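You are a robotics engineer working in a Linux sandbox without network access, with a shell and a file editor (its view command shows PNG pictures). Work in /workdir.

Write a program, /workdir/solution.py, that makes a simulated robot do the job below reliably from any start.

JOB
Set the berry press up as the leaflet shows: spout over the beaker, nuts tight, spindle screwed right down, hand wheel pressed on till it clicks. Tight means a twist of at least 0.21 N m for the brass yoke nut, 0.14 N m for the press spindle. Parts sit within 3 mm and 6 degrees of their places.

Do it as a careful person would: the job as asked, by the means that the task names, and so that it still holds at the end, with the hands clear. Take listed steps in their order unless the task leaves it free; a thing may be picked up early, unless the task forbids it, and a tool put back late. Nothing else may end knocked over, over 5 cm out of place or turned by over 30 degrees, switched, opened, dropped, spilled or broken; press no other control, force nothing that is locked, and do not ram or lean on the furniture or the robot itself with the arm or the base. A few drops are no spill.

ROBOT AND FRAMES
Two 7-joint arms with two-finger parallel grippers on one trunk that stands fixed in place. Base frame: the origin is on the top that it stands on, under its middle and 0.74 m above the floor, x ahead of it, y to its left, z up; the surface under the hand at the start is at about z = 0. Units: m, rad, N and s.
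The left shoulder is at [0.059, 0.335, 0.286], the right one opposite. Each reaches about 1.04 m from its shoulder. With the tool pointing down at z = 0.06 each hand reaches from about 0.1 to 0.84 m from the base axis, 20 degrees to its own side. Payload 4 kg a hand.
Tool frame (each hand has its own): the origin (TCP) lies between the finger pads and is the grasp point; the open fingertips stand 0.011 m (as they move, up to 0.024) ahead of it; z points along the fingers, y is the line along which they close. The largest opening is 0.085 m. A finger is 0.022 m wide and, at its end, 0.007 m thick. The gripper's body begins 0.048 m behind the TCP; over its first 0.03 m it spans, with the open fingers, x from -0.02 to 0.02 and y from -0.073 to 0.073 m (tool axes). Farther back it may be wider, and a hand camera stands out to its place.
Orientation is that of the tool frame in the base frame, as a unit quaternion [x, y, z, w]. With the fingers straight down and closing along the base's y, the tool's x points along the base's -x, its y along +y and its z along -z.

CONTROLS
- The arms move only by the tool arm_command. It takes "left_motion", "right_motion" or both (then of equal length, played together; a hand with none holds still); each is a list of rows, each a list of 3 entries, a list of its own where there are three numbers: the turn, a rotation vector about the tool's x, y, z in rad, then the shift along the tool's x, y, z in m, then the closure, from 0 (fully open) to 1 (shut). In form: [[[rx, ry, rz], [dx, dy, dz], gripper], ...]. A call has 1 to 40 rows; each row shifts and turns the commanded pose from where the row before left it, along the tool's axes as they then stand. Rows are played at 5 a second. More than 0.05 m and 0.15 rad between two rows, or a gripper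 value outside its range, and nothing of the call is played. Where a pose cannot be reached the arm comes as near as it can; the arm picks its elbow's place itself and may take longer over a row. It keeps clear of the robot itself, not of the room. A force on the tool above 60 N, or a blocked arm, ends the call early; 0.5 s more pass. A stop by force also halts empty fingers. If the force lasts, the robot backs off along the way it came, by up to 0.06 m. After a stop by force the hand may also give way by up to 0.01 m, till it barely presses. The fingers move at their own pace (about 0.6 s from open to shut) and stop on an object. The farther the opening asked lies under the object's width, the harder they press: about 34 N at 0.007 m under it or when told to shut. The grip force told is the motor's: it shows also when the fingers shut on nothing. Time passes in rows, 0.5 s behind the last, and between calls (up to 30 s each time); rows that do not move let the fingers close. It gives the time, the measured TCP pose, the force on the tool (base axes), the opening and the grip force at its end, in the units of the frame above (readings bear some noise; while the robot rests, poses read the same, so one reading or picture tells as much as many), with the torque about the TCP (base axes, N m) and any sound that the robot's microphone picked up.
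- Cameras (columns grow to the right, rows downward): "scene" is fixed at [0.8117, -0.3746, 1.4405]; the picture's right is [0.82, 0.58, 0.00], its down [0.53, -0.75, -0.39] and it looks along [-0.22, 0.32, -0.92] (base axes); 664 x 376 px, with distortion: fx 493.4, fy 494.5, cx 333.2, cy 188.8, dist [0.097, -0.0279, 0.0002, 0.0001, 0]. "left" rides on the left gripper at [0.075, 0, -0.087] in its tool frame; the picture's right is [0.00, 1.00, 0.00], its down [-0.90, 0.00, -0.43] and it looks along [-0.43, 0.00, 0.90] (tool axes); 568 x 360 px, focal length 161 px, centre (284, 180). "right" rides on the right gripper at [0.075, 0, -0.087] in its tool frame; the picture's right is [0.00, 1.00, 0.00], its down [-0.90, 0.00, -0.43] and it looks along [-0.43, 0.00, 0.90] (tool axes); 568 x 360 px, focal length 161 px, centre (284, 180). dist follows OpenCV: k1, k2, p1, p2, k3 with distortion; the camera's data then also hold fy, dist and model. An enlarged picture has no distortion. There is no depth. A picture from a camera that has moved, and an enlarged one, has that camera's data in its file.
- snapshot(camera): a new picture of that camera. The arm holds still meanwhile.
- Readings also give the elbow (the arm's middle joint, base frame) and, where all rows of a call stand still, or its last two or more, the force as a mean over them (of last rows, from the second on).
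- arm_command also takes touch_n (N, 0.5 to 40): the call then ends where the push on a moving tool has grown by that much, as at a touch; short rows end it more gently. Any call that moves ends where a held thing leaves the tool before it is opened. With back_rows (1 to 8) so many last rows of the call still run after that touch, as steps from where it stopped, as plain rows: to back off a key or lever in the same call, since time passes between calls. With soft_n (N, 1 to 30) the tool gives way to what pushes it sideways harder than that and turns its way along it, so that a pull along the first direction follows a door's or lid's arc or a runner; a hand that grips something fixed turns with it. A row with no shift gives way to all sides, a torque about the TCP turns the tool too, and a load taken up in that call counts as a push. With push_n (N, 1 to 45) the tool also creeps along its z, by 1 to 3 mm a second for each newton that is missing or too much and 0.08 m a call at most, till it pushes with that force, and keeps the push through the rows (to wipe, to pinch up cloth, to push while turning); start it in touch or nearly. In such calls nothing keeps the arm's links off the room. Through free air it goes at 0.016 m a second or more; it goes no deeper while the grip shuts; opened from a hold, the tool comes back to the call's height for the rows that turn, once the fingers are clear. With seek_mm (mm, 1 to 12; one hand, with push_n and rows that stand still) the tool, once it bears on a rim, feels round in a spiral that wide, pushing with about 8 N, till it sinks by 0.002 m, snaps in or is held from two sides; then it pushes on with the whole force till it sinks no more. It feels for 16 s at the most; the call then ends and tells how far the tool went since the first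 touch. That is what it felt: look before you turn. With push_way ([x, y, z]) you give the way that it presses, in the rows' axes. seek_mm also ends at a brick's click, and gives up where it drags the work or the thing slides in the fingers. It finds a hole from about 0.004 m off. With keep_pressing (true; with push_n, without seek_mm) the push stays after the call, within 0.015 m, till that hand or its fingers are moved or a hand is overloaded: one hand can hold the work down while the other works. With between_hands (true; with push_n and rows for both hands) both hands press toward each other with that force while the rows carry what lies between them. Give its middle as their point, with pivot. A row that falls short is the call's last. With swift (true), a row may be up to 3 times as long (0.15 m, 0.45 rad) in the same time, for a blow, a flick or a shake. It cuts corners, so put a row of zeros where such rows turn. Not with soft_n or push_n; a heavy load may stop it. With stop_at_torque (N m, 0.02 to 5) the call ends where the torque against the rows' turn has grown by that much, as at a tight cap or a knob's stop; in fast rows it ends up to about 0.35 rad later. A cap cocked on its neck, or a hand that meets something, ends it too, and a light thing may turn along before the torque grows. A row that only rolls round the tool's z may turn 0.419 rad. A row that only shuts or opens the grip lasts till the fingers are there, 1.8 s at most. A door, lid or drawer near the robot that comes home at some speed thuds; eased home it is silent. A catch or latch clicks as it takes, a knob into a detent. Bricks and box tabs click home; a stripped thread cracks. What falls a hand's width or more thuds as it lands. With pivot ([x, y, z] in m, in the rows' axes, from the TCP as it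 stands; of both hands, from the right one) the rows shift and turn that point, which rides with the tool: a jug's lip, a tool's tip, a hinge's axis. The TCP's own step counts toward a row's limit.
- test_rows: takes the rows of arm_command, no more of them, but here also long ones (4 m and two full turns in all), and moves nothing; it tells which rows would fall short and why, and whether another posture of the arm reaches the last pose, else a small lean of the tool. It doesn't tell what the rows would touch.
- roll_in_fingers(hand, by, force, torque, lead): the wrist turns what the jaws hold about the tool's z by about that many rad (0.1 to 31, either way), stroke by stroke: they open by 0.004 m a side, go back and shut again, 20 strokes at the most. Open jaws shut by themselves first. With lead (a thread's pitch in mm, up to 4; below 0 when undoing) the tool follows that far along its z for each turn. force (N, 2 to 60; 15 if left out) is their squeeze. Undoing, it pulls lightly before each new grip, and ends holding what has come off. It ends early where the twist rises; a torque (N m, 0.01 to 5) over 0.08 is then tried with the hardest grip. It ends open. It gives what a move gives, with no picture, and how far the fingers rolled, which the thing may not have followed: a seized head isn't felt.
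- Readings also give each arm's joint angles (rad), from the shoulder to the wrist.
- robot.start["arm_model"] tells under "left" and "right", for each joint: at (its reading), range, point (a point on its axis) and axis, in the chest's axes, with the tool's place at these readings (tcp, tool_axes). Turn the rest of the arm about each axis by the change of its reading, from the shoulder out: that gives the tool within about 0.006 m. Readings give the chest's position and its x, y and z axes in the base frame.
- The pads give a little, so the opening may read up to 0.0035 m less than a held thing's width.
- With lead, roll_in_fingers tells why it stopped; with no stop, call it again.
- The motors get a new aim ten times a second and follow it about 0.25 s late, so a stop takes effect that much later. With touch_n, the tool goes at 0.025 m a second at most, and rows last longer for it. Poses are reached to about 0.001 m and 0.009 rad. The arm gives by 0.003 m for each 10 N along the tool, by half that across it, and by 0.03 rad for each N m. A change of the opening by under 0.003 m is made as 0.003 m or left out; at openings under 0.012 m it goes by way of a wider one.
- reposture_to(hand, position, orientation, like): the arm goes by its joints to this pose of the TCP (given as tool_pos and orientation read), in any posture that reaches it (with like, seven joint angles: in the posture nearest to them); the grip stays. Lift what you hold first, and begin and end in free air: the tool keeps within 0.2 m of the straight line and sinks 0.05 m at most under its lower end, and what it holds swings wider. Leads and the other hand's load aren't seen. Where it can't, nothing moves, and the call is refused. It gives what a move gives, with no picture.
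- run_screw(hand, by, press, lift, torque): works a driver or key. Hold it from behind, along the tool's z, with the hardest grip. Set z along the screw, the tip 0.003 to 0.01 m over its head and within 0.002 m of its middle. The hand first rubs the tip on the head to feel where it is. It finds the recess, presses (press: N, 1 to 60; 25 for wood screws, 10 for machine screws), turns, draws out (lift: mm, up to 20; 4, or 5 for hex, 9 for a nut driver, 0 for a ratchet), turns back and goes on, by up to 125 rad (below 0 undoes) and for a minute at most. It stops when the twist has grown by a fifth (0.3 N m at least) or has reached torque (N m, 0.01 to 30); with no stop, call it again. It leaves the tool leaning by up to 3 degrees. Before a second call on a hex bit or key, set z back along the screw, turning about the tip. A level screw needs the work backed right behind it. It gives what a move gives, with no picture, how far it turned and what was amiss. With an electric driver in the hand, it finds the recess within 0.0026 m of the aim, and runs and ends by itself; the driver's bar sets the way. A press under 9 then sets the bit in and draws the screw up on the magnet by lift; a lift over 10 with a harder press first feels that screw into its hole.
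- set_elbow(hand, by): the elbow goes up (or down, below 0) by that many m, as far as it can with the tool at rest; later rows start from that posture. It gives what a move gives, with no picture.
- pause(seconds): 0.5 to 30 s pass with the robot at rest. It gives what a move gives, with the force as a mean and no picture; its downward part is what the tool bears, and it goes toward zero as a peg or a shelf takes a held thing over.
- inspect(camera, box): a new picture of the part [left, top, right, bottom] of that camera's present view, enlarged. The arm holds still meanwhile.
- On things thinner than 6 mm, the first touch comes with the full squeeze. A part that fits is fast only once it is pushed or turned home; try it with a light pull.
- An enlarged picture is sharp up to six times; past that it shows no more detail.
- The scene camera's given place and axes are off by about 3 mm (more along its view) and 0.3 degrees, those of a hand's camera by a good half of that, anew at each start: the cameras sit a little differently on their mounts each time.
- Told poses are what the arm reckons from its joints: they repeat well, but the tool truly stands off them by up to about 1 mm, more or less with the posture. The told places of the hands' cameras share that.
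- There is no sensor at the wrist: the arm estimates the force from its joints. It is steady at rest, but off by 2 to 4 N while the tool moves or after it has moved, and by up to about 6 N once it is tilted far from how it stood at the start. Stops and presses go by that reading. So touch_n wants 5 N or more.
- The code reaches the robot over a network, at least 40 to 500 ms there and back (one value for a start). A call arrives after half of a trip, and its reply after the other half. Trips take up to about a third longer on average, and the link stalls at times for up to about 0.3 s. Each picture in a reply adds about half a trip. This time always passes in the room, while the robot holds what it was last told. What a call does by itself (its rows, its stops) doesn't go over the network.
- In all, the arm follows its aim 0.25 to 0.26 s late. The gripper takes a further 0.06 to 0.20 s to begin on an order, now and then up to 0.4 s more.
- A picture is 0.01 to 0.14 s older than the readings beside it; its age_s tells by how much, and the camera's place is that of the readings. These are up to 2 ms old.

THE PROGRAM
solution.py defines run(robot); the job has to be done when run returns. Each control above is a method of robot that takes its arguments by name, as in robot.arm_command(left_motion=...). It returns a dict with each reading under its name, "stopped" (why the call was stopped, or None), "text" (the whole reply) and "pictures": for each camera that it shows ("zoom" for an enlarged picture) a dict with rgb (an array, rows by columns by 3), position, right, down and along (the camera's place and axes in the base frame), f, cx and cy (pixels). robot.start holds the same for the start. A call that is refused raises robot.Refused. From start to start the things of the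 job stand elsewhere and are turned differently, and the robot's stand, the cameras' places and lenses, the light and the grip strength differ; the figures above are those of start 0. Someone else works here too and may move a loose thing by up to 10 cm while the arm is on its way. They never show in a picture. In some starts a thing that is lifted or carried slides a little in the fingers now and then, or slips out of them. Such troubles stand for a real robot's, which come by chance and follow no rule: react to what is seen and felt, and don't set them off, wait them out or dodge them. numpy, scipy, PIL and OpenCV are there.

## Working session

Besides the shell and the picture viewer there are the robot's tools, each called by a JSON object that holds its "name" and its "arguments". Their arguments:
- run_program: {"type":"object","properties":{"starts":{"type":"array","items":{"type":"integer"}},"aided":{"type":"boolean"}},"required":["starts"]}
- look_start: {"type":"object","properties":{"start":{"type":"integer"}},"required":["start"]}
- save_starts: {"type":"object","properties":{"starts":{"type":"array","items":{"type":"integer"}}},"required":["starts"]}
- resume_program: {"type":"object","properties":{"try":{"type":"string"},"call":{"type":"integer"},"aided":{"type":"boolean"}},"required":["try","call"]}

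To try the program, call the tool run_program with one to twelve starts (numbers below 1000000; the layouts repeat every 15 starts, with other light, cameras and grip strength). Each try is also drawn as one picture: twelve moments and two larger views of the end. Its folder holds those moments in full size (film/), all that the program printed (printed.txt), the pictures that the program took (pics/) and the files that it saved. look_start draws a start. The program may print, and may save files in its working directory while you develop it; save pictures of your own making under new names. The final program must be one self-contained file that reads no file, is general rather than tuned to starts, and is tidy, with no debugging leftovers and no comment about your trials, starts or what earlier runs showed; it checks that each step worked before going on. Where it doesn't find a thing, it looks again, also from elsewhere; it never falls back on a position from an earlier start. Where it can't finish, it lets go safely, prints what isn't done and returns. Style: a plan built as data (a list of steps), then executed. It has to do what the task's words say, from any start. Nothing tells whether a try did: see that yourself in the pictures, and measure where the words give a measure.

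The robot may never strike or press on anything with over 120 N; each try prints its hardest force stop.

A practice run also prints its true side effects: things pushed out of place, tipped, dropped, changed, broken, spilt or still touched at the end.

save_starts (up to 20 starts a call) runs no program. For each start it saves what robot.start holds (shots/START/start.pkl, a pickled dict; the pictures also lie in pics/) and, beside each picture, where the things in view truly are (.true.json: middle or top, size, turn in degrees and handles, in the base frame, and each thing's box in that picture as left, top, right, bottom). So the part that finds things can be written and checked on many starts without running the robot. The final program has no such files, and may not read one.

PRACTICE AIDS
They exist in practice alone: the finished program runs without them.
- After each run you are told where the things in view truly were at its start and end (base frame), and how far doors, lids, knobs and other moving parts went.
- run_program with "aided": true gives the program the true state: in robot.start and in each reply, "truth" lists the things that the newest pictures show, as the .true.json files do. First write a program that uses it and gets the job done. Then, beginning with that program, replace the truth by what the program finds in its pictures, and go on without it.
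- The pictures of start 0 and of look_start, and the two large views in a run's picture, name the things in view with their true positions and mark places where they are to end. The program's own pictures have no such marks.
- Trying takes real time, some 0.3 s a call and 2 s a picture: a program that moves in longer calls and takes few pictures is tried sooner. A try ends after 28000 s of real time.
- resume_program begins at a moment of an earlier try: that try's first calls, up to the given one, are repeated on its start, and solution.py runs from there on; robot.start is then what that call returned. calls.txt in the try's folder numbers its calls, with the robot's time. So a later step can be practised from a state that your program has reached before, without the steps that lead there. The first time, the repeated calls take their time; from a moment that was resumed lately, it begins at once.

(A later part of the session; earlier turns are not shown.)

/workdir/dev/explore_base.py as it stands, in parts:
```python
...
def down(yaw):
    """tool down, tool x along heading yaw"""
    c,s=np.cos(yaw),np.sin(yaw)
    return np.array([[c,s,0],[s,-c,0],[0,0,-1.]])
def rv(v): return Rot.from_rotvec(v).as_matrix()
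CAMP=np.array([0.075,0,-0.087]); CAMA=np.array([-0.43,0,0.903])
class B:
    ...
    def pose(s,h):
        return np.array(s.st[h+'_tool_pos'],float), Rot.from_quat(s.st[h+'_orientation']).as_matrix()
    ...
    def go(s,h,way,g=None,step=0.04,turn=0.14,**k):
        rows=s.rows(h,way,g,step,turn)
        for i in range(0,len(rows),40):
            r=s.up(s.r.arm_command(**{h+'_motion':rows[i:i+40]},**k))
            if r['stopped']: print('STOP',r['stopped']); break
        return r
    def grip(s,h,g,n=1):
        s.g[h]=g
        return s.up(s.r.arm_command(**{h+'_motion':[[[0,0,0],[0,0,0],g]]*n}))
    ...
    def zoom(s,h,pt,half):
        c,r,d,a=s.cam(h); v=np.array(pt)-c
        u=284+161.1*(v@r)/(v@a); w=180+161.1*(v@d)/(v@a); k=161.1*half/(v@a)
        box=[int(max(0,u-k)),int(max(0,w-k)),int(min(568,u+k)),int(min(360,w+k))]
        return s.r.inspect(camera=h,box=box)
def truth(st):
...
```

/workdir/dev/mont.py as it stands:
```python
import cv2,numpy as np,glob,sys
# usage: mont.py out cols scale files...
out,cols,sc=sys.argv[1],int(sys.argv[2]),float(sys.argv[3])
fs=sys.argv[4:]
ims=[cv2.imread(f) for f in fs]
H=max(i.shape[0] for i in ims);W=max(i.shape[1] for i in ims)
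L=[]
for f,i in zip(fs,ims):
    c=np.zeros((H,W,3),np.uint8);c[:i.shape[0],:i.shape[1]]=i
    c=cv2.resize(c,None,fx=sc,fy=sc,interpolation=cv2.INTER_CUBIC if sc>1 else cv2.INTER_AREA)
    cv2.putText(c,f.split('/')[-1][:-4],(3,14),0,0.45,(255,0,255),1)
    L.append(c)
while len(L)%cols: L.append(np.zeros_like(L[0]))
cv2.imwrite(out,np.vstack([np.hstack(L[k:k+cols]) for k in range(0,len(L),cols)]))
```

View /workdir/pics/a.png

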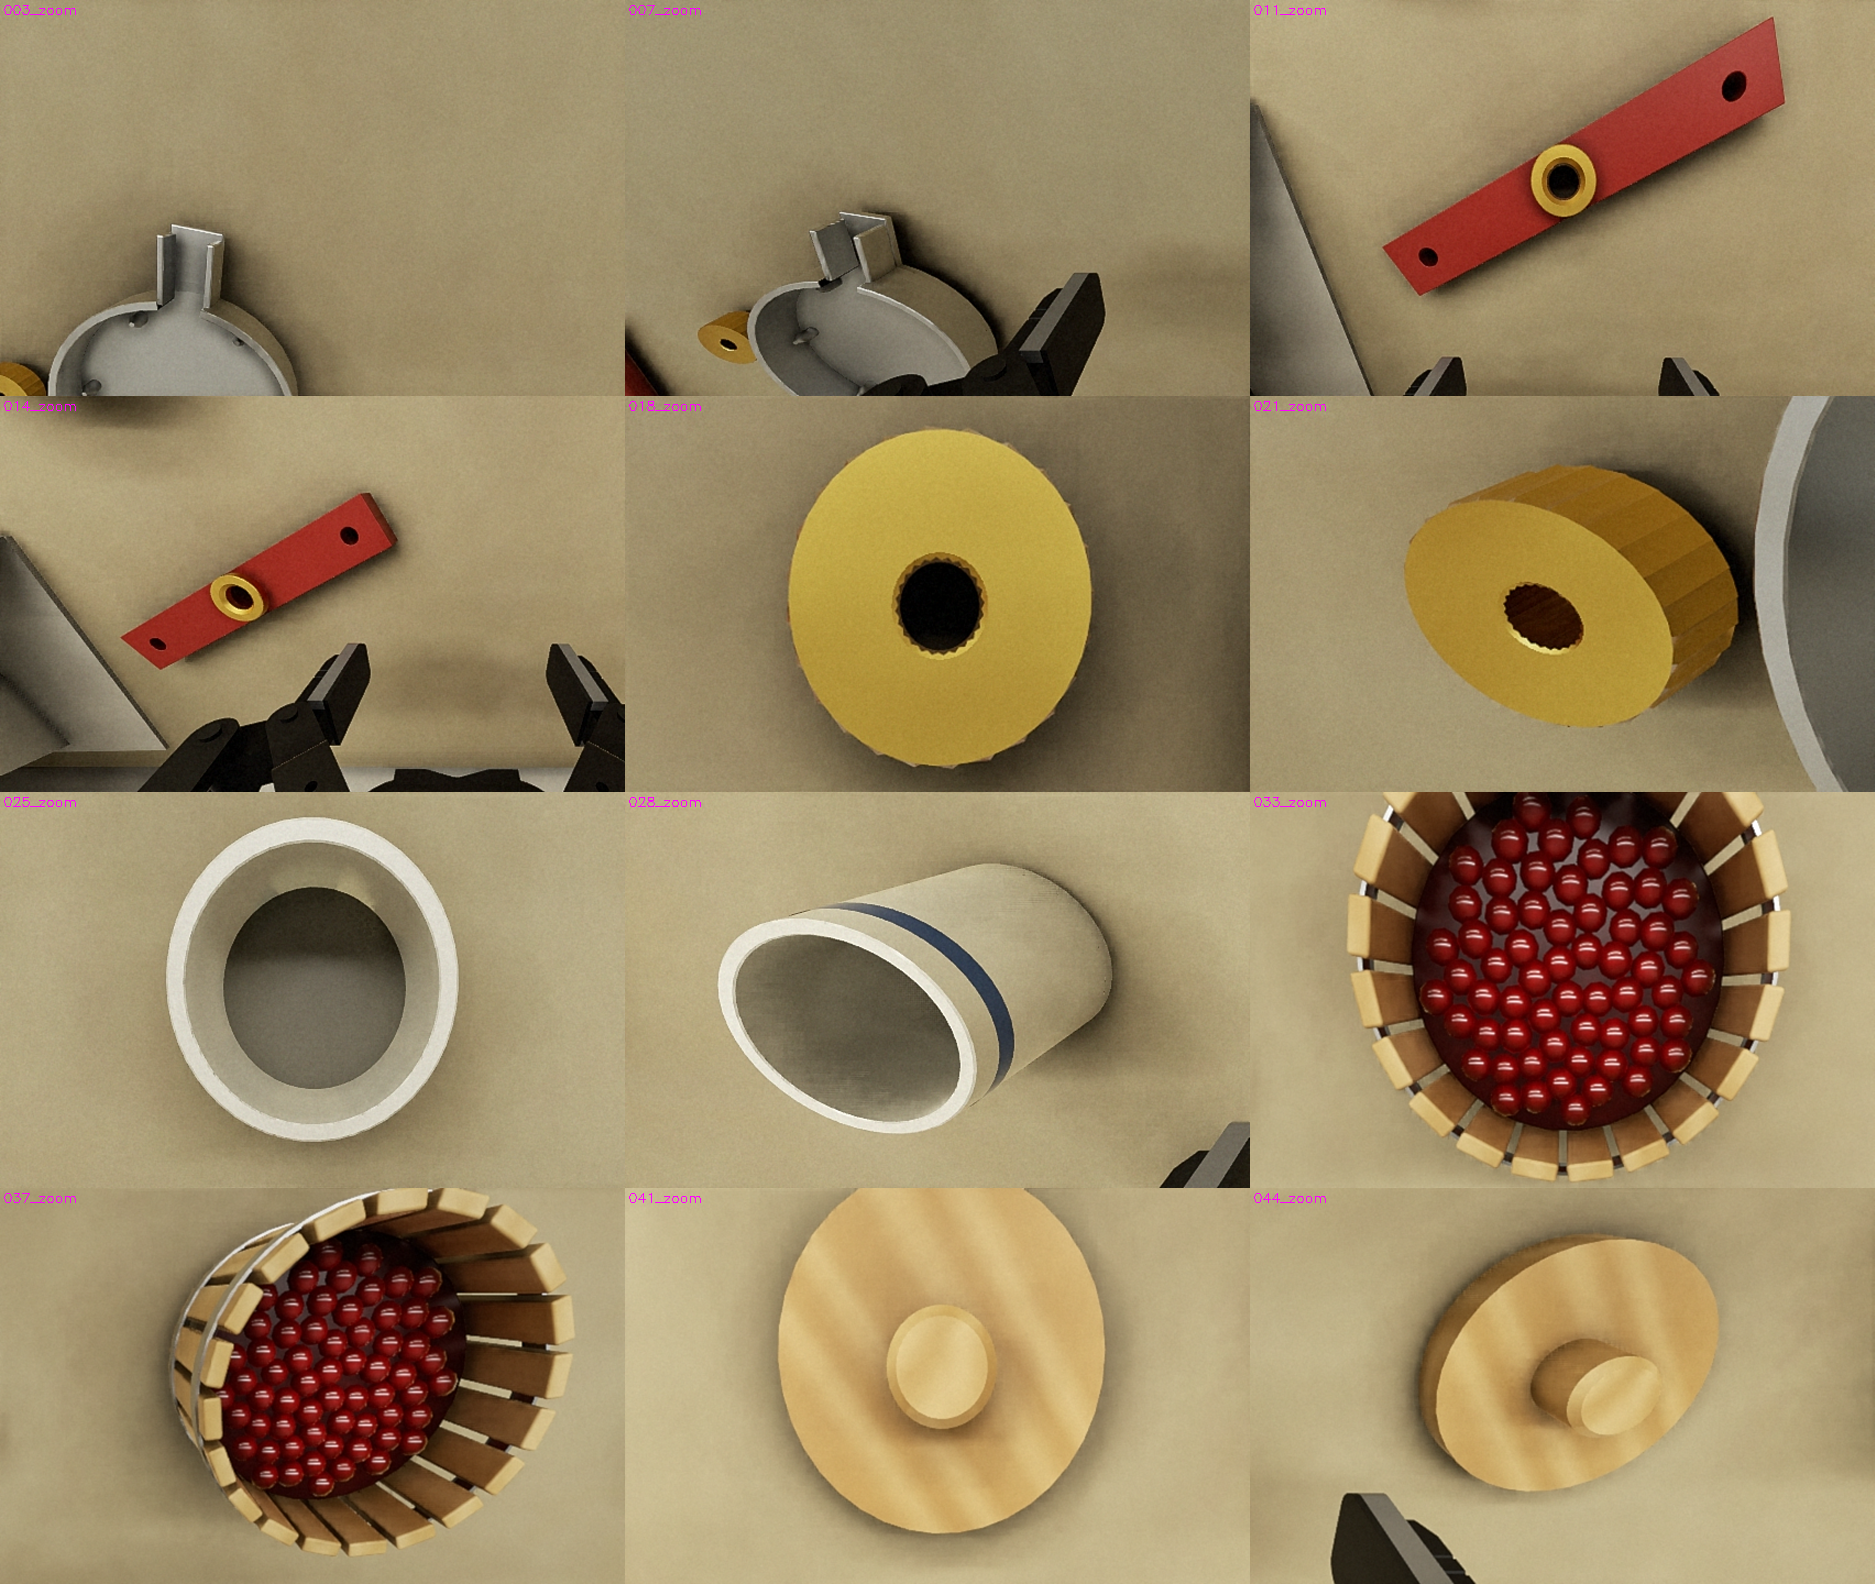

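View /workdir/pics/b.png

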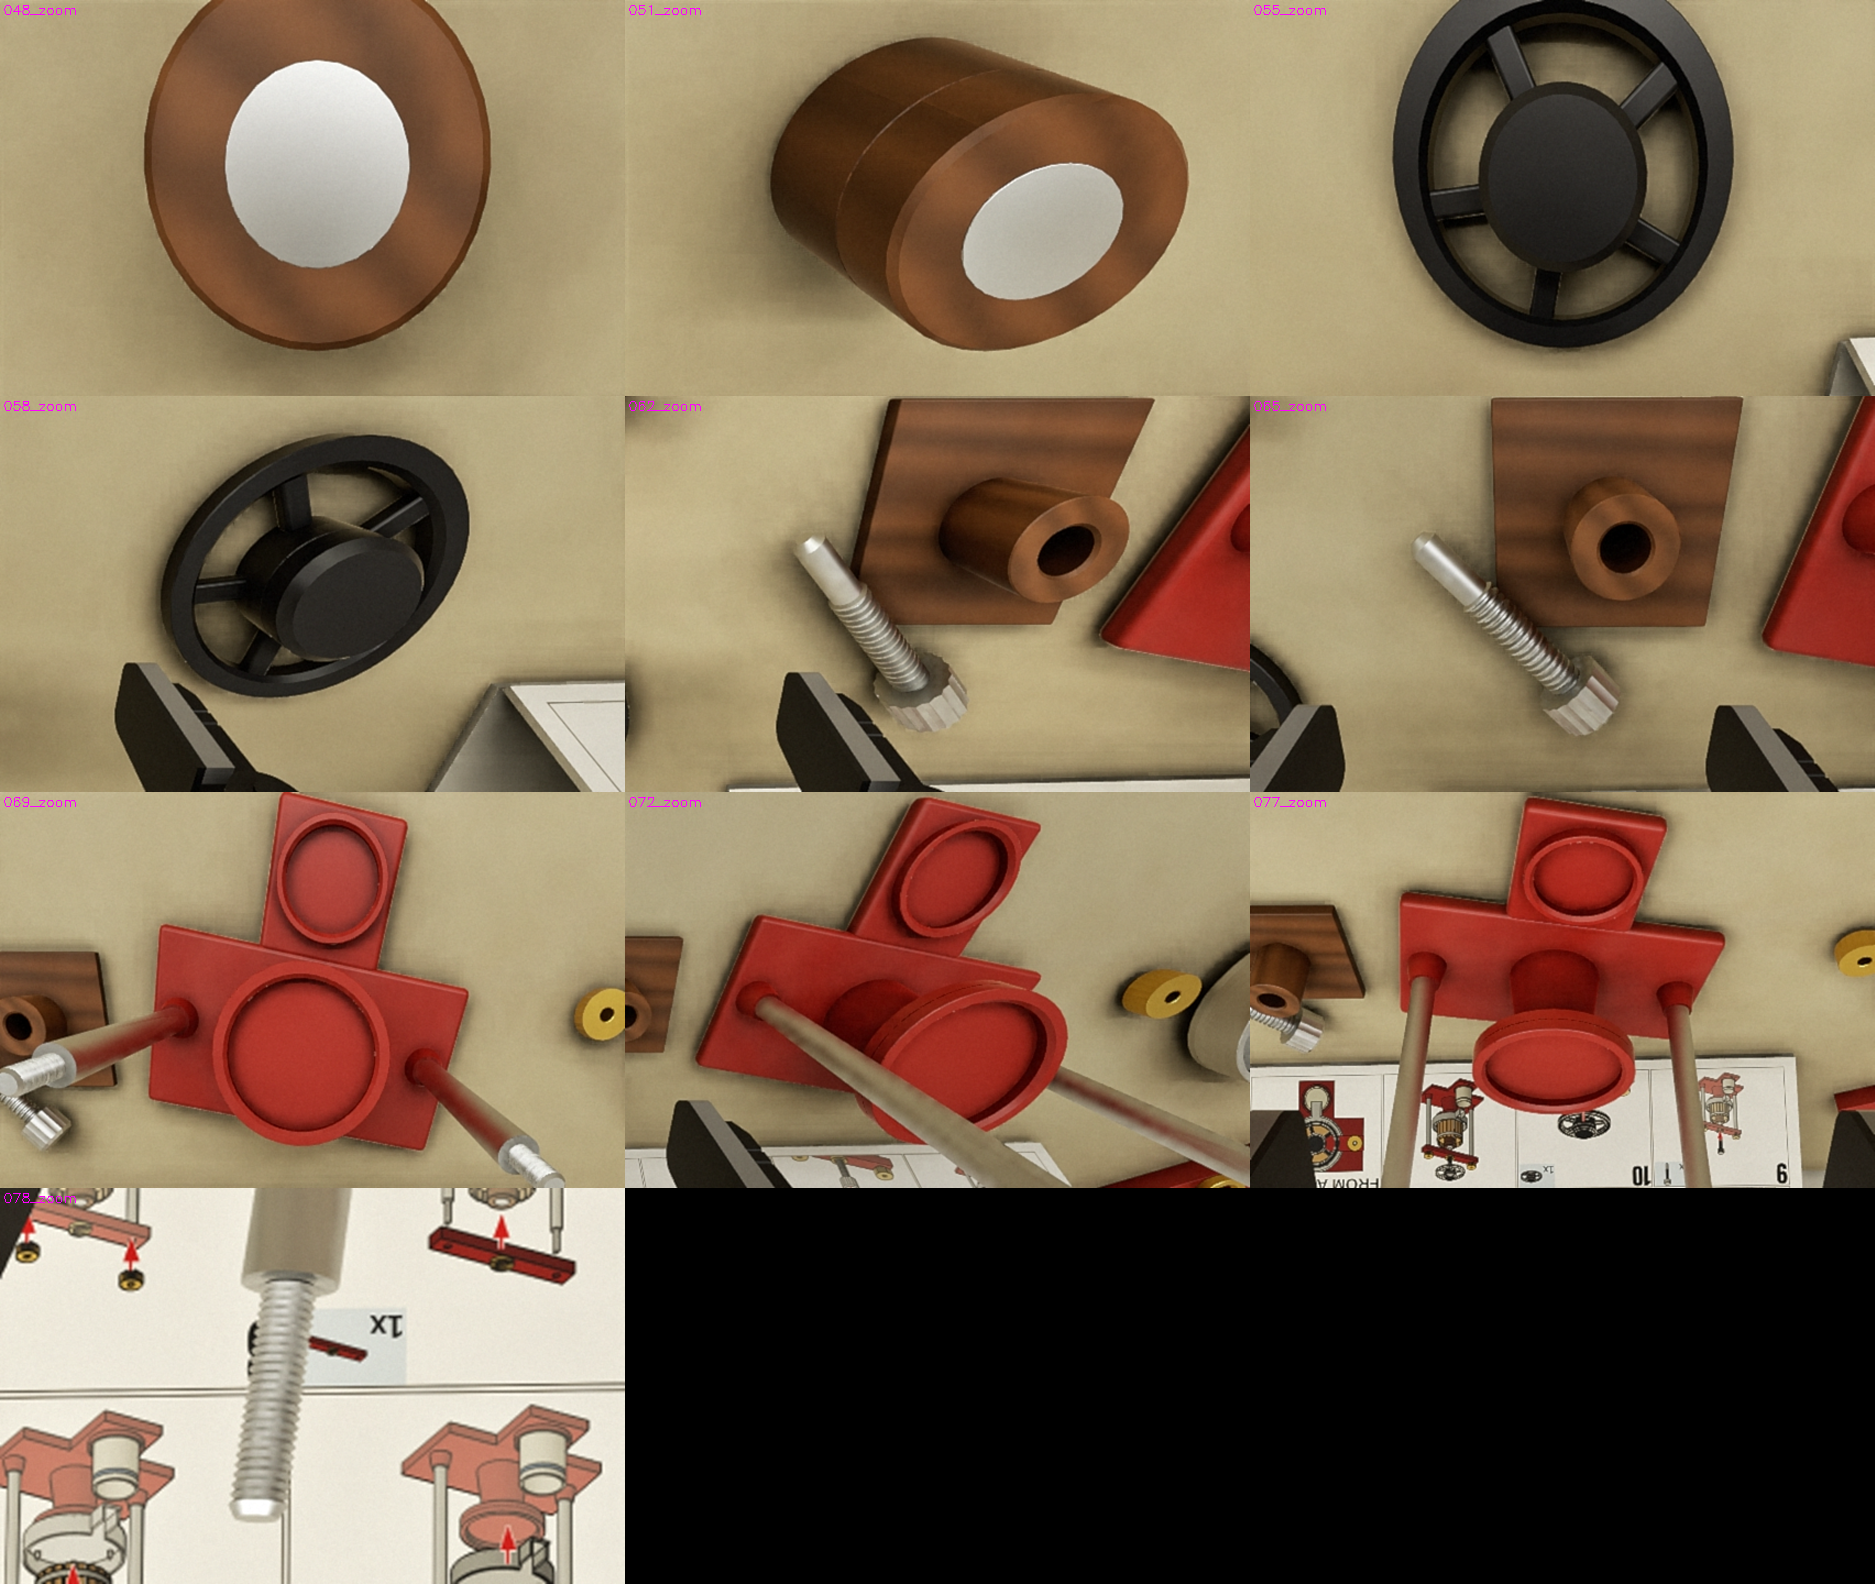

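```bash
cd /workdir
cat > dev/e1.py <<'EOF'
def run(robot):
    b=B(robot)
    T=truth(robot.start)
    D=down(np.pi)
    log=[]
    def shot(h,c,half,tag):
        b.grip(h,b.g[h])
        r=b.zoom(h,c,half)
        log.append((tag,h,b.pose(h),r['pictures']['zoom'],r.get('truth')))
    def view(h,c,z,yaw,off,half,tag,tilt=0):
        Q=down(yaw)@rv([0,tilt,0])
        t=np.array([c[0]+off[0],c[1]+off[1],z+0.087])-Q@CAMP
        b.go(h,[(t,Q)]); shot(h,c,half,tag)
    h='right'
    b.go('left',[([0.3,0.33,0.4],D)])
    # calibration on plate
    c=np.array(T['plate']['centre'])
    b.go(h,[([0.4,-0.3,0.31],D),([c[0]+0.075,c[1],0.3],D)])
    c=np.array(T['block']['centre'])
    b.go(h,[([c[0]+0.075,c[1]-0.02,0.3],D)])
    for yaw in (np.pi,np.pi*1.5,np.pi*2,np.pi*1.5,np.pi,np.pi*0.7):
        for z in (0.08,0.2):
            view(h,c,z,yaw,[0,0],0.035,'block')
    pickle.dump(log,open('log.pkl','wb'))
    print(b.st['text'])
    for tag,ang in (('block',0),('plate',0),('wheel',-0.5),('basket',0)):
        c=np.array(T[tag]['centre'])
        p,R=b.pose(h)
        b.go(h,[([p[0],p[1],0.2],D)])
        view(h,c,0.16,np.pi,[0,0],0.06,tag)
        view(h,c,0.11,np.pi,[-0.04,-0.15],0.06,tag)
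    # frame
    c=np.array([0.45,-0.062,0.07])
    b.go(h,[([0.3,-0.3,0.3],D)])
    view(h,c,0.28,np.pi,[-0.03,0],0.06,'frame')
    shot(h,[0.37,-0.047,0.015],0.05,'frame')
    shot(h,[0.43,-0.06,0.015],0.13,'frame')
    for s in (-1,1):
        q=np.array([0.466+0.015*s,-0.066+0.077*s,0.22])
        view(h,q,0.27,np.pi,[0,0],0.025,'stud')
        view(h,q,0.25,np.pi,[-0.13,0],0.035,'stud')
    view(h,c,0.26,np.pi,[-0.2,-0.15],0.13,'frame')
    b.go(h,[([0.3,-0.3,0.3],D)])
    view(h,c,0.12,np.pi,[-0.1,-0.24],0.07,'frame')
    shot(h,[0.37,-0.047,0.015],0.05,'frame')
    c=np.array([0.47,-0.245,0.02])
    view(h,c,0.12,np.pi,[0,-0.01],0.07,'spindle')
    view(h,c,0.09,np.pi,[-0.1,-0.1],0.07,'spindle')
    b.go(h,[([0.3,-0.35,0.35],D)])
    h='left'
    b.go(h,[([0.4,0.25,0.3],D)])
    r=robot.snapshot(camera='scene'); T=truth(r)
    r=robot.snapshot(camera=h); T.update(truth(r))
    c=np.array(T['pan']['centre'])
    for yaw in (np.pi,np.pi*1.5,np.pi*2,np.pi*1.5,np.pi,np.pi*0.7):
        for z in (0.10,0.22):
            view(h,c,z,yaw,[0,0],0.09,'pan')
    view(h,c,0.12,np.pi,[0,0],0.09,'pan')
    view(h,c,0.06,np.pi,[-0.1,0.17],0.08,'pan')
    view(h,c,0.03,np.pi,[-0.2,0.05],0.08,'pan')
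    view(h,c,0.15,np.pi,[-0.2,0.05],0.08,'pan')
    c=np.array(T['yoke']['centre'])
    view(h,c,0.15,np.pi,[0,0],0.1,'yoke')
    shot(h,c,0.03,'yoke')
    view(h,c,0.08,np.pi,[-0.12,0.1],0.1,'yoke')
    shot(h,c,0.03,'yoke')
    pickle.dump(log,open('log.pkl','wb'))
EOF
cat dev/explore_base.py dev/e1.py > solution.py
```

```text
(no output)
```

{"name": "run_program", "arguments": {"starts": [4], "aided": true}}

```text
start 4: the program ran to its end; ended at 159 s after 164 calls; force stops 0; side effects: none; picture: runs/005_start4/film.png
truly, at the start (base frame, m): berry press frame middle [0.427, -0.058, 0.116], turned -101.0 degrees; juice beaker middle [0.205, -0.002, 0.028], turned -65.0 degrees; juice pan middle [0.354, 0.276, 0.016], turned -102.0 degrees; currant basket middle [0.189, -0.197, 0.038], turned -137.0 degrees; press plate middle [0.212, -0.347, 0.014], turned -143.0 degrees; pressure block middle [0.393, -0.366, 0.015], turned -90.0 degrees; press yoke middle [0.603, 0.257, 0.011], turned 117.0 degrees; brass yoke nut middle [0.289, 0.041, 0.009], turned 95.0 degrees; brass yoke nut middle [0.443, 0.122, 0.009], turned -39.0 degrees; press spindle middle [0.488, -0.263, 0.015], turned -44.0 degrees; black hand wheel middle [0.534, -0.4, 0.014], turned -83.0 degrees; spindle holder middle [0.45, -0.23, 0.02], turned -90.0 degrees; press leaflet middle [0.669, -0.093, 0.133], turned -88.0 degrees
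truly, at the end (base frame, m): berry press frame middle [0.427, -0.058, 0.116], turned -101.0 degrees; juice beaker middle [0.205, -0.002, 0.028], turned -65.0 degrees; juice pan middle [0.354, 0.276, 0.016], turned -102.0 degrees; currant basket middle [0.189, -0.197, 0.038], turned -137.0 degrees; press plate middle [0.212, -0.347, 0.014], turned -143.0 degrees; pressure block middle [0.393, -0.366, 0.015], turned -90.0 degrees; press yoke middle [0.603, 0.257, 0.011], turned 117.0 degrees; brass yoke nut middle [0.289, 0.041, 0.009], turned 95.0 degrees; brass yoke nut middle [0.443, 0.122, 0.009], turned -39.0 degrees; press spindle middle [0.488, -0.263, 0.015], turned -44.0 degrees; black hand wheel middle [0.534, -0.4, 0.014], turned -83.0 degrees; spindle holder middle [0.45, -0.23, 0.02], turned -90.0 degrees
t: 36.4
left_tool_pos: [0.3, 0.3298, 0.4]
left_orientation: [-0.002, 1.0, 0.0, 0.0]
left_wrist_force: [1.3, 2.6, -0.7]
left_mean force: [1.33, 2.6, -0.64]
left_moment: [-0.39, 0.01, 0.1]
left_opening: 0.0851
left_grasp_force: 0.1
left_joint angles: [0.353, -0.194, 0.272, 1.724, 0.052, 1.604, 3.054]
left_elbow: [-0.012, 0.3629, 0.6991]
right_tool_pos: [0.4373, -0.4271, 0.1999]
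right_orientation: [0.455, 0.891, -0.002, -0.002]
right_wrist_force: [-0.3, -0.3, 0.9]
right_mean force: [-0.3, -0.25, 0.96]
right_moment: [-0.04, 0.1, -0.09]
right_opening: 0.0851
right_grasp_force: 0.1
right_joint angles: [-1.068, 1.068, -1.751, 1.824, 1.037, 1.606, 1.388]
right_elbow: [0.2251, -0.6571, 0.494]
right joints allow a turn about the tool's z of: [5.411, -1.745]
chest position: [-0.0, -0.0, 0.2857]
chest axes: [[1.0, 0.0, 0.0], [0.0, 1.0, 0.0], [0.0, 0.0, 1.0]]
```

{"name": "save_starts", "arguments": {"starts": [15,16,17,18,19,20,21,22,23,24,25,26,27,28,29]}}

```text
shots/15: start.pkl, pics/000_scene.true.json, pics/000_right.true.json, pics/000_left.true.json
shots/16: start.pkl, pics/000_scene.true.json, pics/000_right.true.json, pics/000_left.true.json
shots/17: start.pkl, pics/000_scene.true.json, pics/000_right.true.json, pics/000_left.true.json
shots/18: start.pkl, pics/000_scene.true.json, pics/000_right.true.json, pics/000_left.true.json
shots/19: start.pkl, pics/000_scene.true.json, pics/000_right.true.json, pics/000_left.true.json
shots/20: start.pkl, pics/000_scene.true.json, pics/000_right.true.json, pics/000_left.true.json
shots/21: start.pkl, pics/000_scene.true.json, pics/000_right.true.json, pics/000_left.true.json
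shots/22: start.pkl, pics/000_scene.true.json, pics/000_right.true.json, pics/000_left.true.json
shots/23: start.pkl, pics/000_scene.true.json, pics/000_right.true.json, pics/000_left.true.json
shots/24: start.pkl, pics/000_scene.true.json, pics/000_right.true.json, pics/000_left.true.json
shots/25: start.pkl, pics/000_scene.true.json, pics/000_right.true.json, pics/000_left.true.json
shots/26: start.pkl, pics/000_scene.true.json, pics/000_right.true.json, pics/000_left.true.json
shots/27: start.pkl, pics/000_scene.true.json, pics/000_right.true.json, pics/000_left.true.json
shots/28: start.pkl, pics/000_scene.true.json, pics/000_right.true.json, pics/000_left.true.json
shots/29: start.pkl, pics/000_scene.true.json, pics/000_right.true.json, pics/000_left.true.json
```

```bash
cd /workdir; python3 -c "
import json,pickle,numpy as np
np.set_printoptions(precision=3,suppress=True,linewidth=200)
for i in (0,15,1,16,3,18):
    seen={}
    for c in ('scene','left','right'):
        for t in json.load(open(f'shots/{i}/pics/000_{c}.true.json'))['things']:
            seen[(t['name'],tuple(t['centre']))]=t
    print(i,'; '.join(f\"{t['name'].split()[-1]} {t['centre'][0]:.3f},{t['centre'][1]:.3f} {t['yaw']:.0f}\"+(f\" t{t['tilt']}\" if t['tilt'] else '') for t in seen.values()))
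    d=pickle.load(open(f'shots/{i}/start.pkl','rb'))
    p=d['pictures']
    print('   ',p['scene']['position'],p['scene']['along'],p['scene']['f'],d['left_tool_pos'],d['right_tool_pos'])
log=pickle.load(open('runs/005_start4/log.pkl','rb'))
import cv2
for i,l in enumerate(log):
    cv2.imwrite(f'/tmp/g{i:02d}_{l[0]}.png',l[3]['rgb'][...,::-1])
print(len(log),[ (i,l[0]) for i,l in enumerate(log)])
print(log[0][3]['position'],log[0][3]['along'],log[0][2], log[0][4])
"; f=(/tmp/g??_*.png); python3 dev/mont.py pics/a.png 4 0.85 ${f[@]:20:13} ${f[@]:45:8}
```

```text
0 frame 0.516,-0.018 -1; beaker 0.255,-0.109 -170; pan 0.214,0.044 -167; basket 0.486,-0.195 44; plate 0.645,-0.179 -62; block 0.535,0.131 -34; yoke 0.200,0.251 5; nut 0.361,-0.004 -129; nut 0.437,0.119 -179; spindle 0.720,0.145 -117 t84; wheel 0.929,0.080 -128; leaflet 0.548,0.319 0; holder 0.744,0.039 1
    [ 0.812 -0.375  1.44 ] [-0.225  0.32  -0.92 ] 493.4 [0.4245, 0.1769, 0.2706] [0.4294, -0.1657, 0.2906]
15 frame 0.516,-0.018 -1; beaker 0.255,-0.109 -170; pan 0.214,0.044 -167; basket 0.486,-0.195 44; plate 0.645,-0.179 -62; block 0.535,0.131 -34; yoke 0.200,0.251 5; nut 0.361,-0.004 -129; nut 0.437,0.119 -179; spindle 0.720,0.145 -117 t84; wheel 0.929,0.080 -128; leaflet 0.548,0.319 0
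    [ 0.426 -0.24   1.134] [ 0.041  0.263 -0.964] 493.4 [0.4013, 0.2246, 0.3161] [0.4236, -0.1794, 0.3117]
1 frame 0.486,0.031 -177; beaker 0.567,-0.130 42; pan 0.180,-0.139 -36; basket 0.517,-0.233 87; plate 0.681,-0.274 3; block 0.741,-0.153 -91; yoke 0.161,0.125 -8; nut 0.372,-0.122 -55; nut 0.334,0.037 -179; spindle 0.728,0.094 176 t78; wheel 0.918,0.100 -165; leaflet 0.510,0.308 0; holder 0.728,0.041 25
    [ 0.449 -0.287  1.168] [-0.001  0.168 -0.986] 442.8 [0.4432, 0.1202, 0.3011] [0.4673, -0.2781, 0.2755]
16 frame 0.486,0.031 -177; beaker 0.567,-0.130 42; pan 0.180,-0.139 -36; basket 0.517,-0.233 87; plate 0.681,-0.274 3; block 0.741,-0.153 -91; yoke 0.161,0.125 -8; nut 0.372,-0.122 -55; nut 0.334,0.037 -179; spindle 0.728,0.094 176 t78; wheel 0.918,0.100 -165; leaflet 0.510,0.308 0
    [ 0.809 -0.287  1.126] [-0.339  0.228 -0.913] 402.5 [0.4181, 0.192, 0.3014] [0.4851, -0.2454, 0.3264]
3 frame 0.590,0.015 180; beaker 0.817,0.038 -162; pan 0.938,-0.008 -11; basket 0.373,0.063 -84; plate 0.501,0.185 106; block 0.280,0.121 76; yoke 0.597,-0.157 -160; nut 0.722,0.092 6; nut 0.761,-0.136 107; spindle 0.385,-0.159 94 t84; wheel 0.266,-0.188 91; leaflet 0.590,-0.321 179; holder 0.420,-0.100 180
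    [1.106 0.351 0.923] [-0.48  -0.333 -0.812] 378.7 [0.4271, 0.1692, 0.3724] [0.4192, -0.1889, 0.3414]
18 frame 0.590,0.015 180; beaker 0.817,0.038 -162; pan 0.938,-0.008 -11; basket 0.373,0.063 -84; plate 0.501,0.185 106; block 0.280,0.121 76; yoke 0.597,-0.157 -160; nut 0.722,0.092 6; nut 0.761,-0.136 107; spindle 0.385,-0.159 94 t84; wheel 0.266,-0.188 91; leaflet 0.590,-0.321 179; holder 0.420,-0.100 180
    [0.683 0.292 1.093] [-0.037 -0.274 -0.961] 493.4 [0.4405, 0.1312, 0.2885] [0.4275, -0.1691, 0.3692]
52 [(0, 'block'), (1, 'block'), (2, 'block'), (3, 'block'), (4, 'block'), (5, 'block'), (6, 'block'), (7, 'block'), (8, 'block'), (9, 'block'), (10, 'block'), (11, 'block'), (12, 'block'), (13, 'block'), (14, 'plate'), (15, 'plate'), (16, 'wheel'), (17, 'wheel'), (18, 'basket'), (19, 'basket'), (20, 'frame'), (21, 'frame'), (22, 'frame'), (23, 'stud'), (24, 'stud'), (25, 'stud'), (26, 'stud'), (27, 'frame'), (28, 'frame'), (29, 'frame'), (30, 'spindle'), (31, 'spindle'), (32, 'pan'), (33, 'pan'), (34, 'pan'), (35, 'pan'), (36, 'pan'), (37, 'pan'), (38, 'pan'), (39, 'pan'), (40, 'pan'), (41, 'pan'), (42, 'pan'), (43, 'pan'), (44, 'pan'), (45, 'pan'), (46, 'pan'), (47, 'pan'), (48, 'yoke'), (49, 'yoke'), (50, 'yoke'), (51, 'yoke')]
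[ 0.394 -0.367  0.167] [ 0.433 -0.006 -0.901] (array([ 0.468, -0.367,  0.08 ]), array([[-1.   ,  0.   ,  0.002],
       [-0.   ,  1.   , -0.006],
       [-0.002, -0.006, -1.   ]])) [{'name': 'berry press frame', 'centre': [0.427, -0.058, 0.116], 'size': [0.19, 0.18, 0.231], 'yaw': -101.0, 'tilt': 0, 'foot_top_z': [0.0, 0.231]}, {'name': 'juice beaker', 'centre': [0.205, -0.002, 0.028], 'size': [0.05, 0.05, 0.055], 'yaw': -65.0, 'tilt': 0, 'foot_top_z': [0.0, 0.055]}, {'name': 'juice pan', 'centre': [0.354, 0.276, 0.016], 'size': [0.112, 0.139, 0.031], 'yaw': -102.0, 'tilt': 0, 'foot_top_z': [0.0, 0.031]}, {'name': 'currant basket', 'centre': [0.189, -0.197, 0.038], 'size': [0.083, 0.083, 0.075], 'yaw': -137.0, 'tilt': 0, 'foot_top_z': [0.0, 0.075]}, {'name': 'press plate', 'centre': [0.212, -0.347, 0.014], 'size': [0.072, 0.072, 0.028], 'yaw': -143.0, 'tilt': 0, 'foot_top_z': [0.0, 0.028]}, {'name': 'pressure block', 'centre': [0.393, -0.366, 0.015], 'size': [0.038, 0.038, 0.03], 'yaw': -90.0, 'tilt': 0, 'foot_top_z': [0.0, 0.03]}, {'name': 'press yoke', 'centre': [0.603, 0.257, 0.011], 'size': [0.192, 0.03, 0.022], 'yaw': 117.0, 'tilt': 0, 'foot_top_z': [0.0, 0.022]}, {'name': 'brass yoke nut', 'centre': [0.289, 0.041, 0.009], 'size': [0.029, 0.029, 0.017], 'yaw': 95.0, 'tilt': 0, 'foot_top_z': [0.0, 0.017]}, {'name': 'brass yoke nut', 'centre': [0.443, 0.122, 0.009], 'size': [0.029, 0.029, 0.017], 'yaw': -39.0, 'tilt': 0, 'foot_top_z': [0.0, 0.017]}, {'name': 'press spindle', 'centre': [0.488, -0.263, 0.015], 'size': [0.028, 0.028, 0.096], 'yaw': -44.0, 'tilt': 91, 'foot_top_z': [-0.003, 0.033]}, {'name': 'black hand wheel', 'centre': [0.534, -0.4, 0.014], 'size': [0.092, 0.092, 0.027], 'yaw': -83.0, 'tilt': 0, 'foot_top_z': [0.0, 0.027]}, {'name': 'spindle holder', 'centre':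 [0.45, -0.23, 0.02], 'size': [0.08, 0.08, 0.04], 'yaw': -90.0, 'tilt': 0, 'foot_top_z': [0.0, 0.04]}, {'name': 'press leaflet', 'centre': [0.669, -0.093, 0.133], 'size': [0.42, 0.193, 0.265], 'yaw': -88.0, 'tilt': 0, 'foot_top_z': [0.0, 0.265]}]
```

View /workdir/pics/a.png

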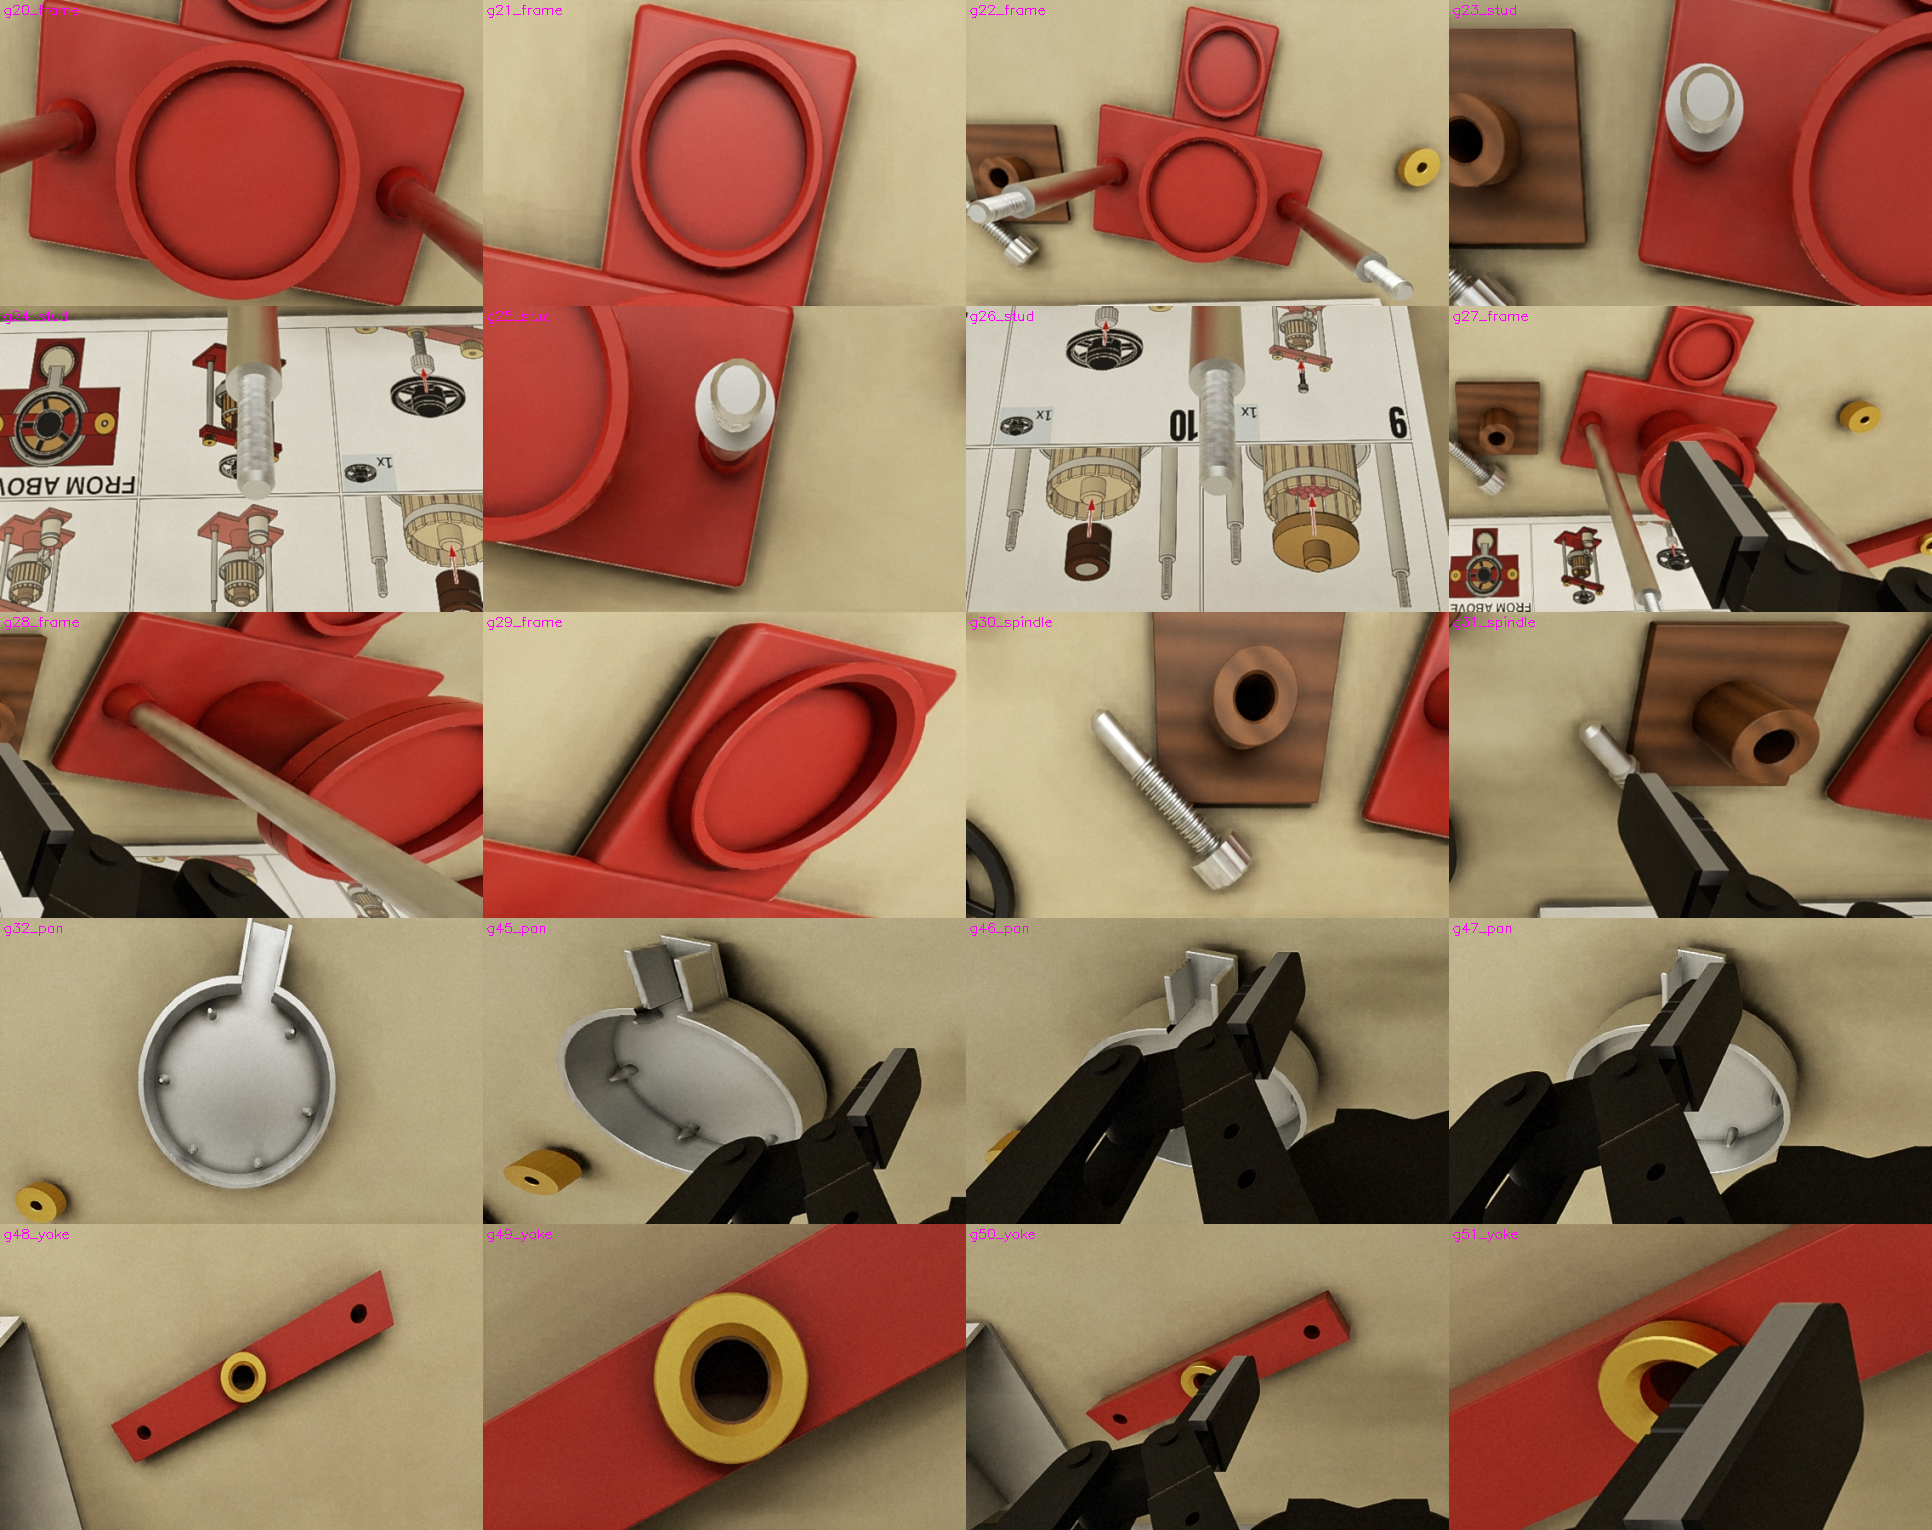

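```bash
cd /workdir; cat > dev/geo.py <<'EOF'
import numpy as np, cv2, pickle
from scipy.spatial.transform import Rotation as Rot
from scipy.optimize import least_squares
from scipy.ndimage import map_coordinates, gaussian_filter1d
np.set_printoptions(precision=4,suppress=True,linewidth=200)
class V:
    def __init__(s,pic,fix=np.zeros(6)):
        s.pic=pic; s.rgb=pic['rgb']; s.im=np.sqrt(pic['rgb'].astype(np.float32)); s.f,s.cx,s.cy=pic['f'],pic['cx'],pic['cy']
        s.R0=np.array([pic['right'],pic['down'],pic['along']]); s.c0=np.array(pic['position']); s.set(fix)
    def set(s,fix):
        s.c=s.c0+s.R0.T@fix[:3]; s.R=Rot.from_rotvec(fix[3:6]).as_matrix()@s.R0
    def pr(s,P):
        q=(np.asarray(P)-s.c)@s.R.T
        return np.stack([s.cx+s.f*q[...,0]/q[...,2],s.cy+s.f*q[...,1]/q[...,2]],-1)-0.5
    def ray(s,u,v):
        d=np.array([(u+.5-s.cx)/s.f,(v+.5-s.cy)/s.f,1])@s.R; return d/np.linalg.norm(d)
    def at(s,u,v,z):
        d=s.ray(u,v); return s.c+d*(z-s.c[2])/d[2]
    def edges(s,P,T,k):
        p=s.pr(P); t=s.pr(P+1e-4*T)-p; t/=np.linalg.norm(t,axis=1)[:,None]; n=np.c_[t[:,1],-t[:,0]]
        o=np.arange(-k-3,k+3.01,0.5)
        prof=0
        for a in (-1.5,0,1.5):
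            g=(p[:,None]+a*t[:,None]+o[None,:,None]*n[:,None]).astype(np.float32)
            prof=prof+cv2.remap(s.im,g[...,0],g[...,1],cv2.INTER_LINEAR,borderMode=cv2.BORDER_REPLICATE)
        d=np.linalg.norm(gaussian_filter1d(prof,1.6,axis=1,order=1),axis=2)
        i=d[:,6:-6].argmax(1)+6; r=np.arange(len(p))
        a,b,c=d[r,i-1],d[r,i],d[r,i+1]
        off=o[i]+0.5*np.clip(0.5*(a-c)/(a-2*b+c-1e-9),-1,1)
        H,W=s.im.shape[:2]
        ok=(b>=a)&(b>=c)&(b>0.15)&(p[:,0]>3)&(p[:,0]<W-4)&(p[:,1]>3)&(p[:,1]<H-4)
        return p+off[:,None]*n,n,ok
    def flat(s,c,z,half,res,yaw=0):
        g=np.arange(-half,half,res); X,Y=np.meshgrid(g,g[::-1]); co,si=np.cos(yaw),np.sin(yaw)
        p=s.pr(np.stack([c[0]+co*X-si*Y,c[1]+si*X+co*Y,X*0+z],-1)).astype(np.float32)
        return cv2.remap(s.rgb,p[...,0],p[...,1],cv2.INTER_CUBIC)
    def draw(s,P,sc=1,col=(0,255,0)):
        im=cv2.resize(s.rgb,None,fx=sc,fy=sc,interpolation=cv2.INTER_CUBIC)
        for u,v in (s.pr(P)+.5)*sc-.5:
            if abs(u)<5000 and abs(v)<5000: cv2.circle(im,(int(round(u*8)),int(round(v*8))),6,col,-1,cv2.LINE_AA,3)
        return im[...,::-1]
def circ(x,y,z,r,n=60):
    a=np.arange(n)*2*np.pi/n
    return np.c_[x+r*np.cos(a),y+r*np.sin(a),z+0*a],np.c_[-np.sin(a),np.cos(a),0*a]
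def line(a,b,n=20):
    a,b=np.array(a,float),np.array(b,float); t=np.linspace(0,1,n)[:,None]
    return a+(b-a)*t,np.tile((b-a)/np.linalg.norm(b-a),(n,1))
def cat(*L): return np.vstack([l[0] for l in L]),np.vstack([l[1] for l in L])
def fit(views,shape,x0,ks=(25,12,6,3,2),cam=None,prior=None):
    x=np.array(x0,float)
    for k in ks:
        if cam: cam(x)
        P,T=shape(x); E=[v.edges(P,T,k) for v in views]
        def res(x):
            if cam: cam(x)
            P,_=shape(x)
            r=[((v.pr(P)-e)*n).sum(1)[ok] for v,(e,n,ok) in zip(views,E)]
            if prior: r.append(prior(x))
            return np.concatenate(r)
        s=least_squares(res,x,loss='cauchy',f_scale=max(0.4,k/5),x_scale=1e-3); x=s.x
    if cam: cam(x)
    return x,[ (round(float(np.median(np.abs(((v.pr(shape(x)[0])-e)*n).sum(1)[ok]))),2) if ok.any() else None,int(ok.sum())) for v,(e,n,ok) in zip(views,E)]
def mont(ims,cols,name='/workdir/pics/a.png'):
    ims=list(ims)
    while len(ims)%cols: ims.append(np.zeros_like(ims[0]))
    cv2.imwrite(name,np.vstack([np.hstack(ims[k:k+cols]) for k in range(0,len(ims),cols)]))
EOF
cat > dev/m1.py <<'EOF'
from geo import *
log=pickle.load(open('/workdir/runs/005_start4/log.pkl','rb'))
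vs=[V(l[3]) for l in log]
R=vs[:12]
def cam(x):
    for v in R: v.set(x[4:10])
x,e=fit(R,lambda x:circ(*x[:4]),[0.393,-0.366,0.0303,0.010]+[0]*6,ks=(16,10,6,3,2),cam=cam,prior=lambda x:x[4:10]/np.array([.002]*3+[.003]*3)*0.5)
print(x*1000,e)
fr=x[4:10]
L=vs[32:45]
def cam(x):
    for v in L: v.set(x[4:10])
c=np.array([0.354,0.276])+0.0135*np.array([np.cos(np.radians(-12)),np.sin(np.radians(-12))])
x,e=fit(L,lambda x:cat(circ(*x[:4]),circ(*x[:3],x[10])),[*c,0.031,0.056]+[0]*6+[0.053],ks=(4,4,3,3,2),cam=cam,prior=lambda x:x[4:10]/np.array([.002]*3+[.003]*3)*0.5)
print(x*1000,e)
pickle.dump((fr,x[4:10]),open('/workdir/dev/fix4.pkl','wb'))
mont([v.draw(cat(circ(*x[:4]),circ(*x[:3],x[10]))[0]) for v in L[:4]],2)
EOF
cd dev; python3 m1.py
```

```text
[ 394.2421 -367.149    30.1386   10.0781   -0.6574    2.7389    3.148    -2.3442  -10.266    20.2777] [(0.25, 60), (0.41, 60), (0.2, 60), (0.33, 60), (0.99, 60), (1.03, 60), (0.12, 60), (1.07, 60), (0.37, 60), (0.18, 60), (1.09, 60), (0.83, 60)]
[369.0335 273.4546  26.9364  57.093    0.3501   0.4538   0.3817  -4.335    1.4239   0.2509  54.2194] [(0.56, 96), (0.54, 91), (0.65, 100), (1.05, 98), (0.61, 88), (0.65, 95), (0.57, 93), (0.75, 98), (0.57, 91), (0.6, 96), (0.67, 94), (0.69, 101), (0.77, 100)]
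```

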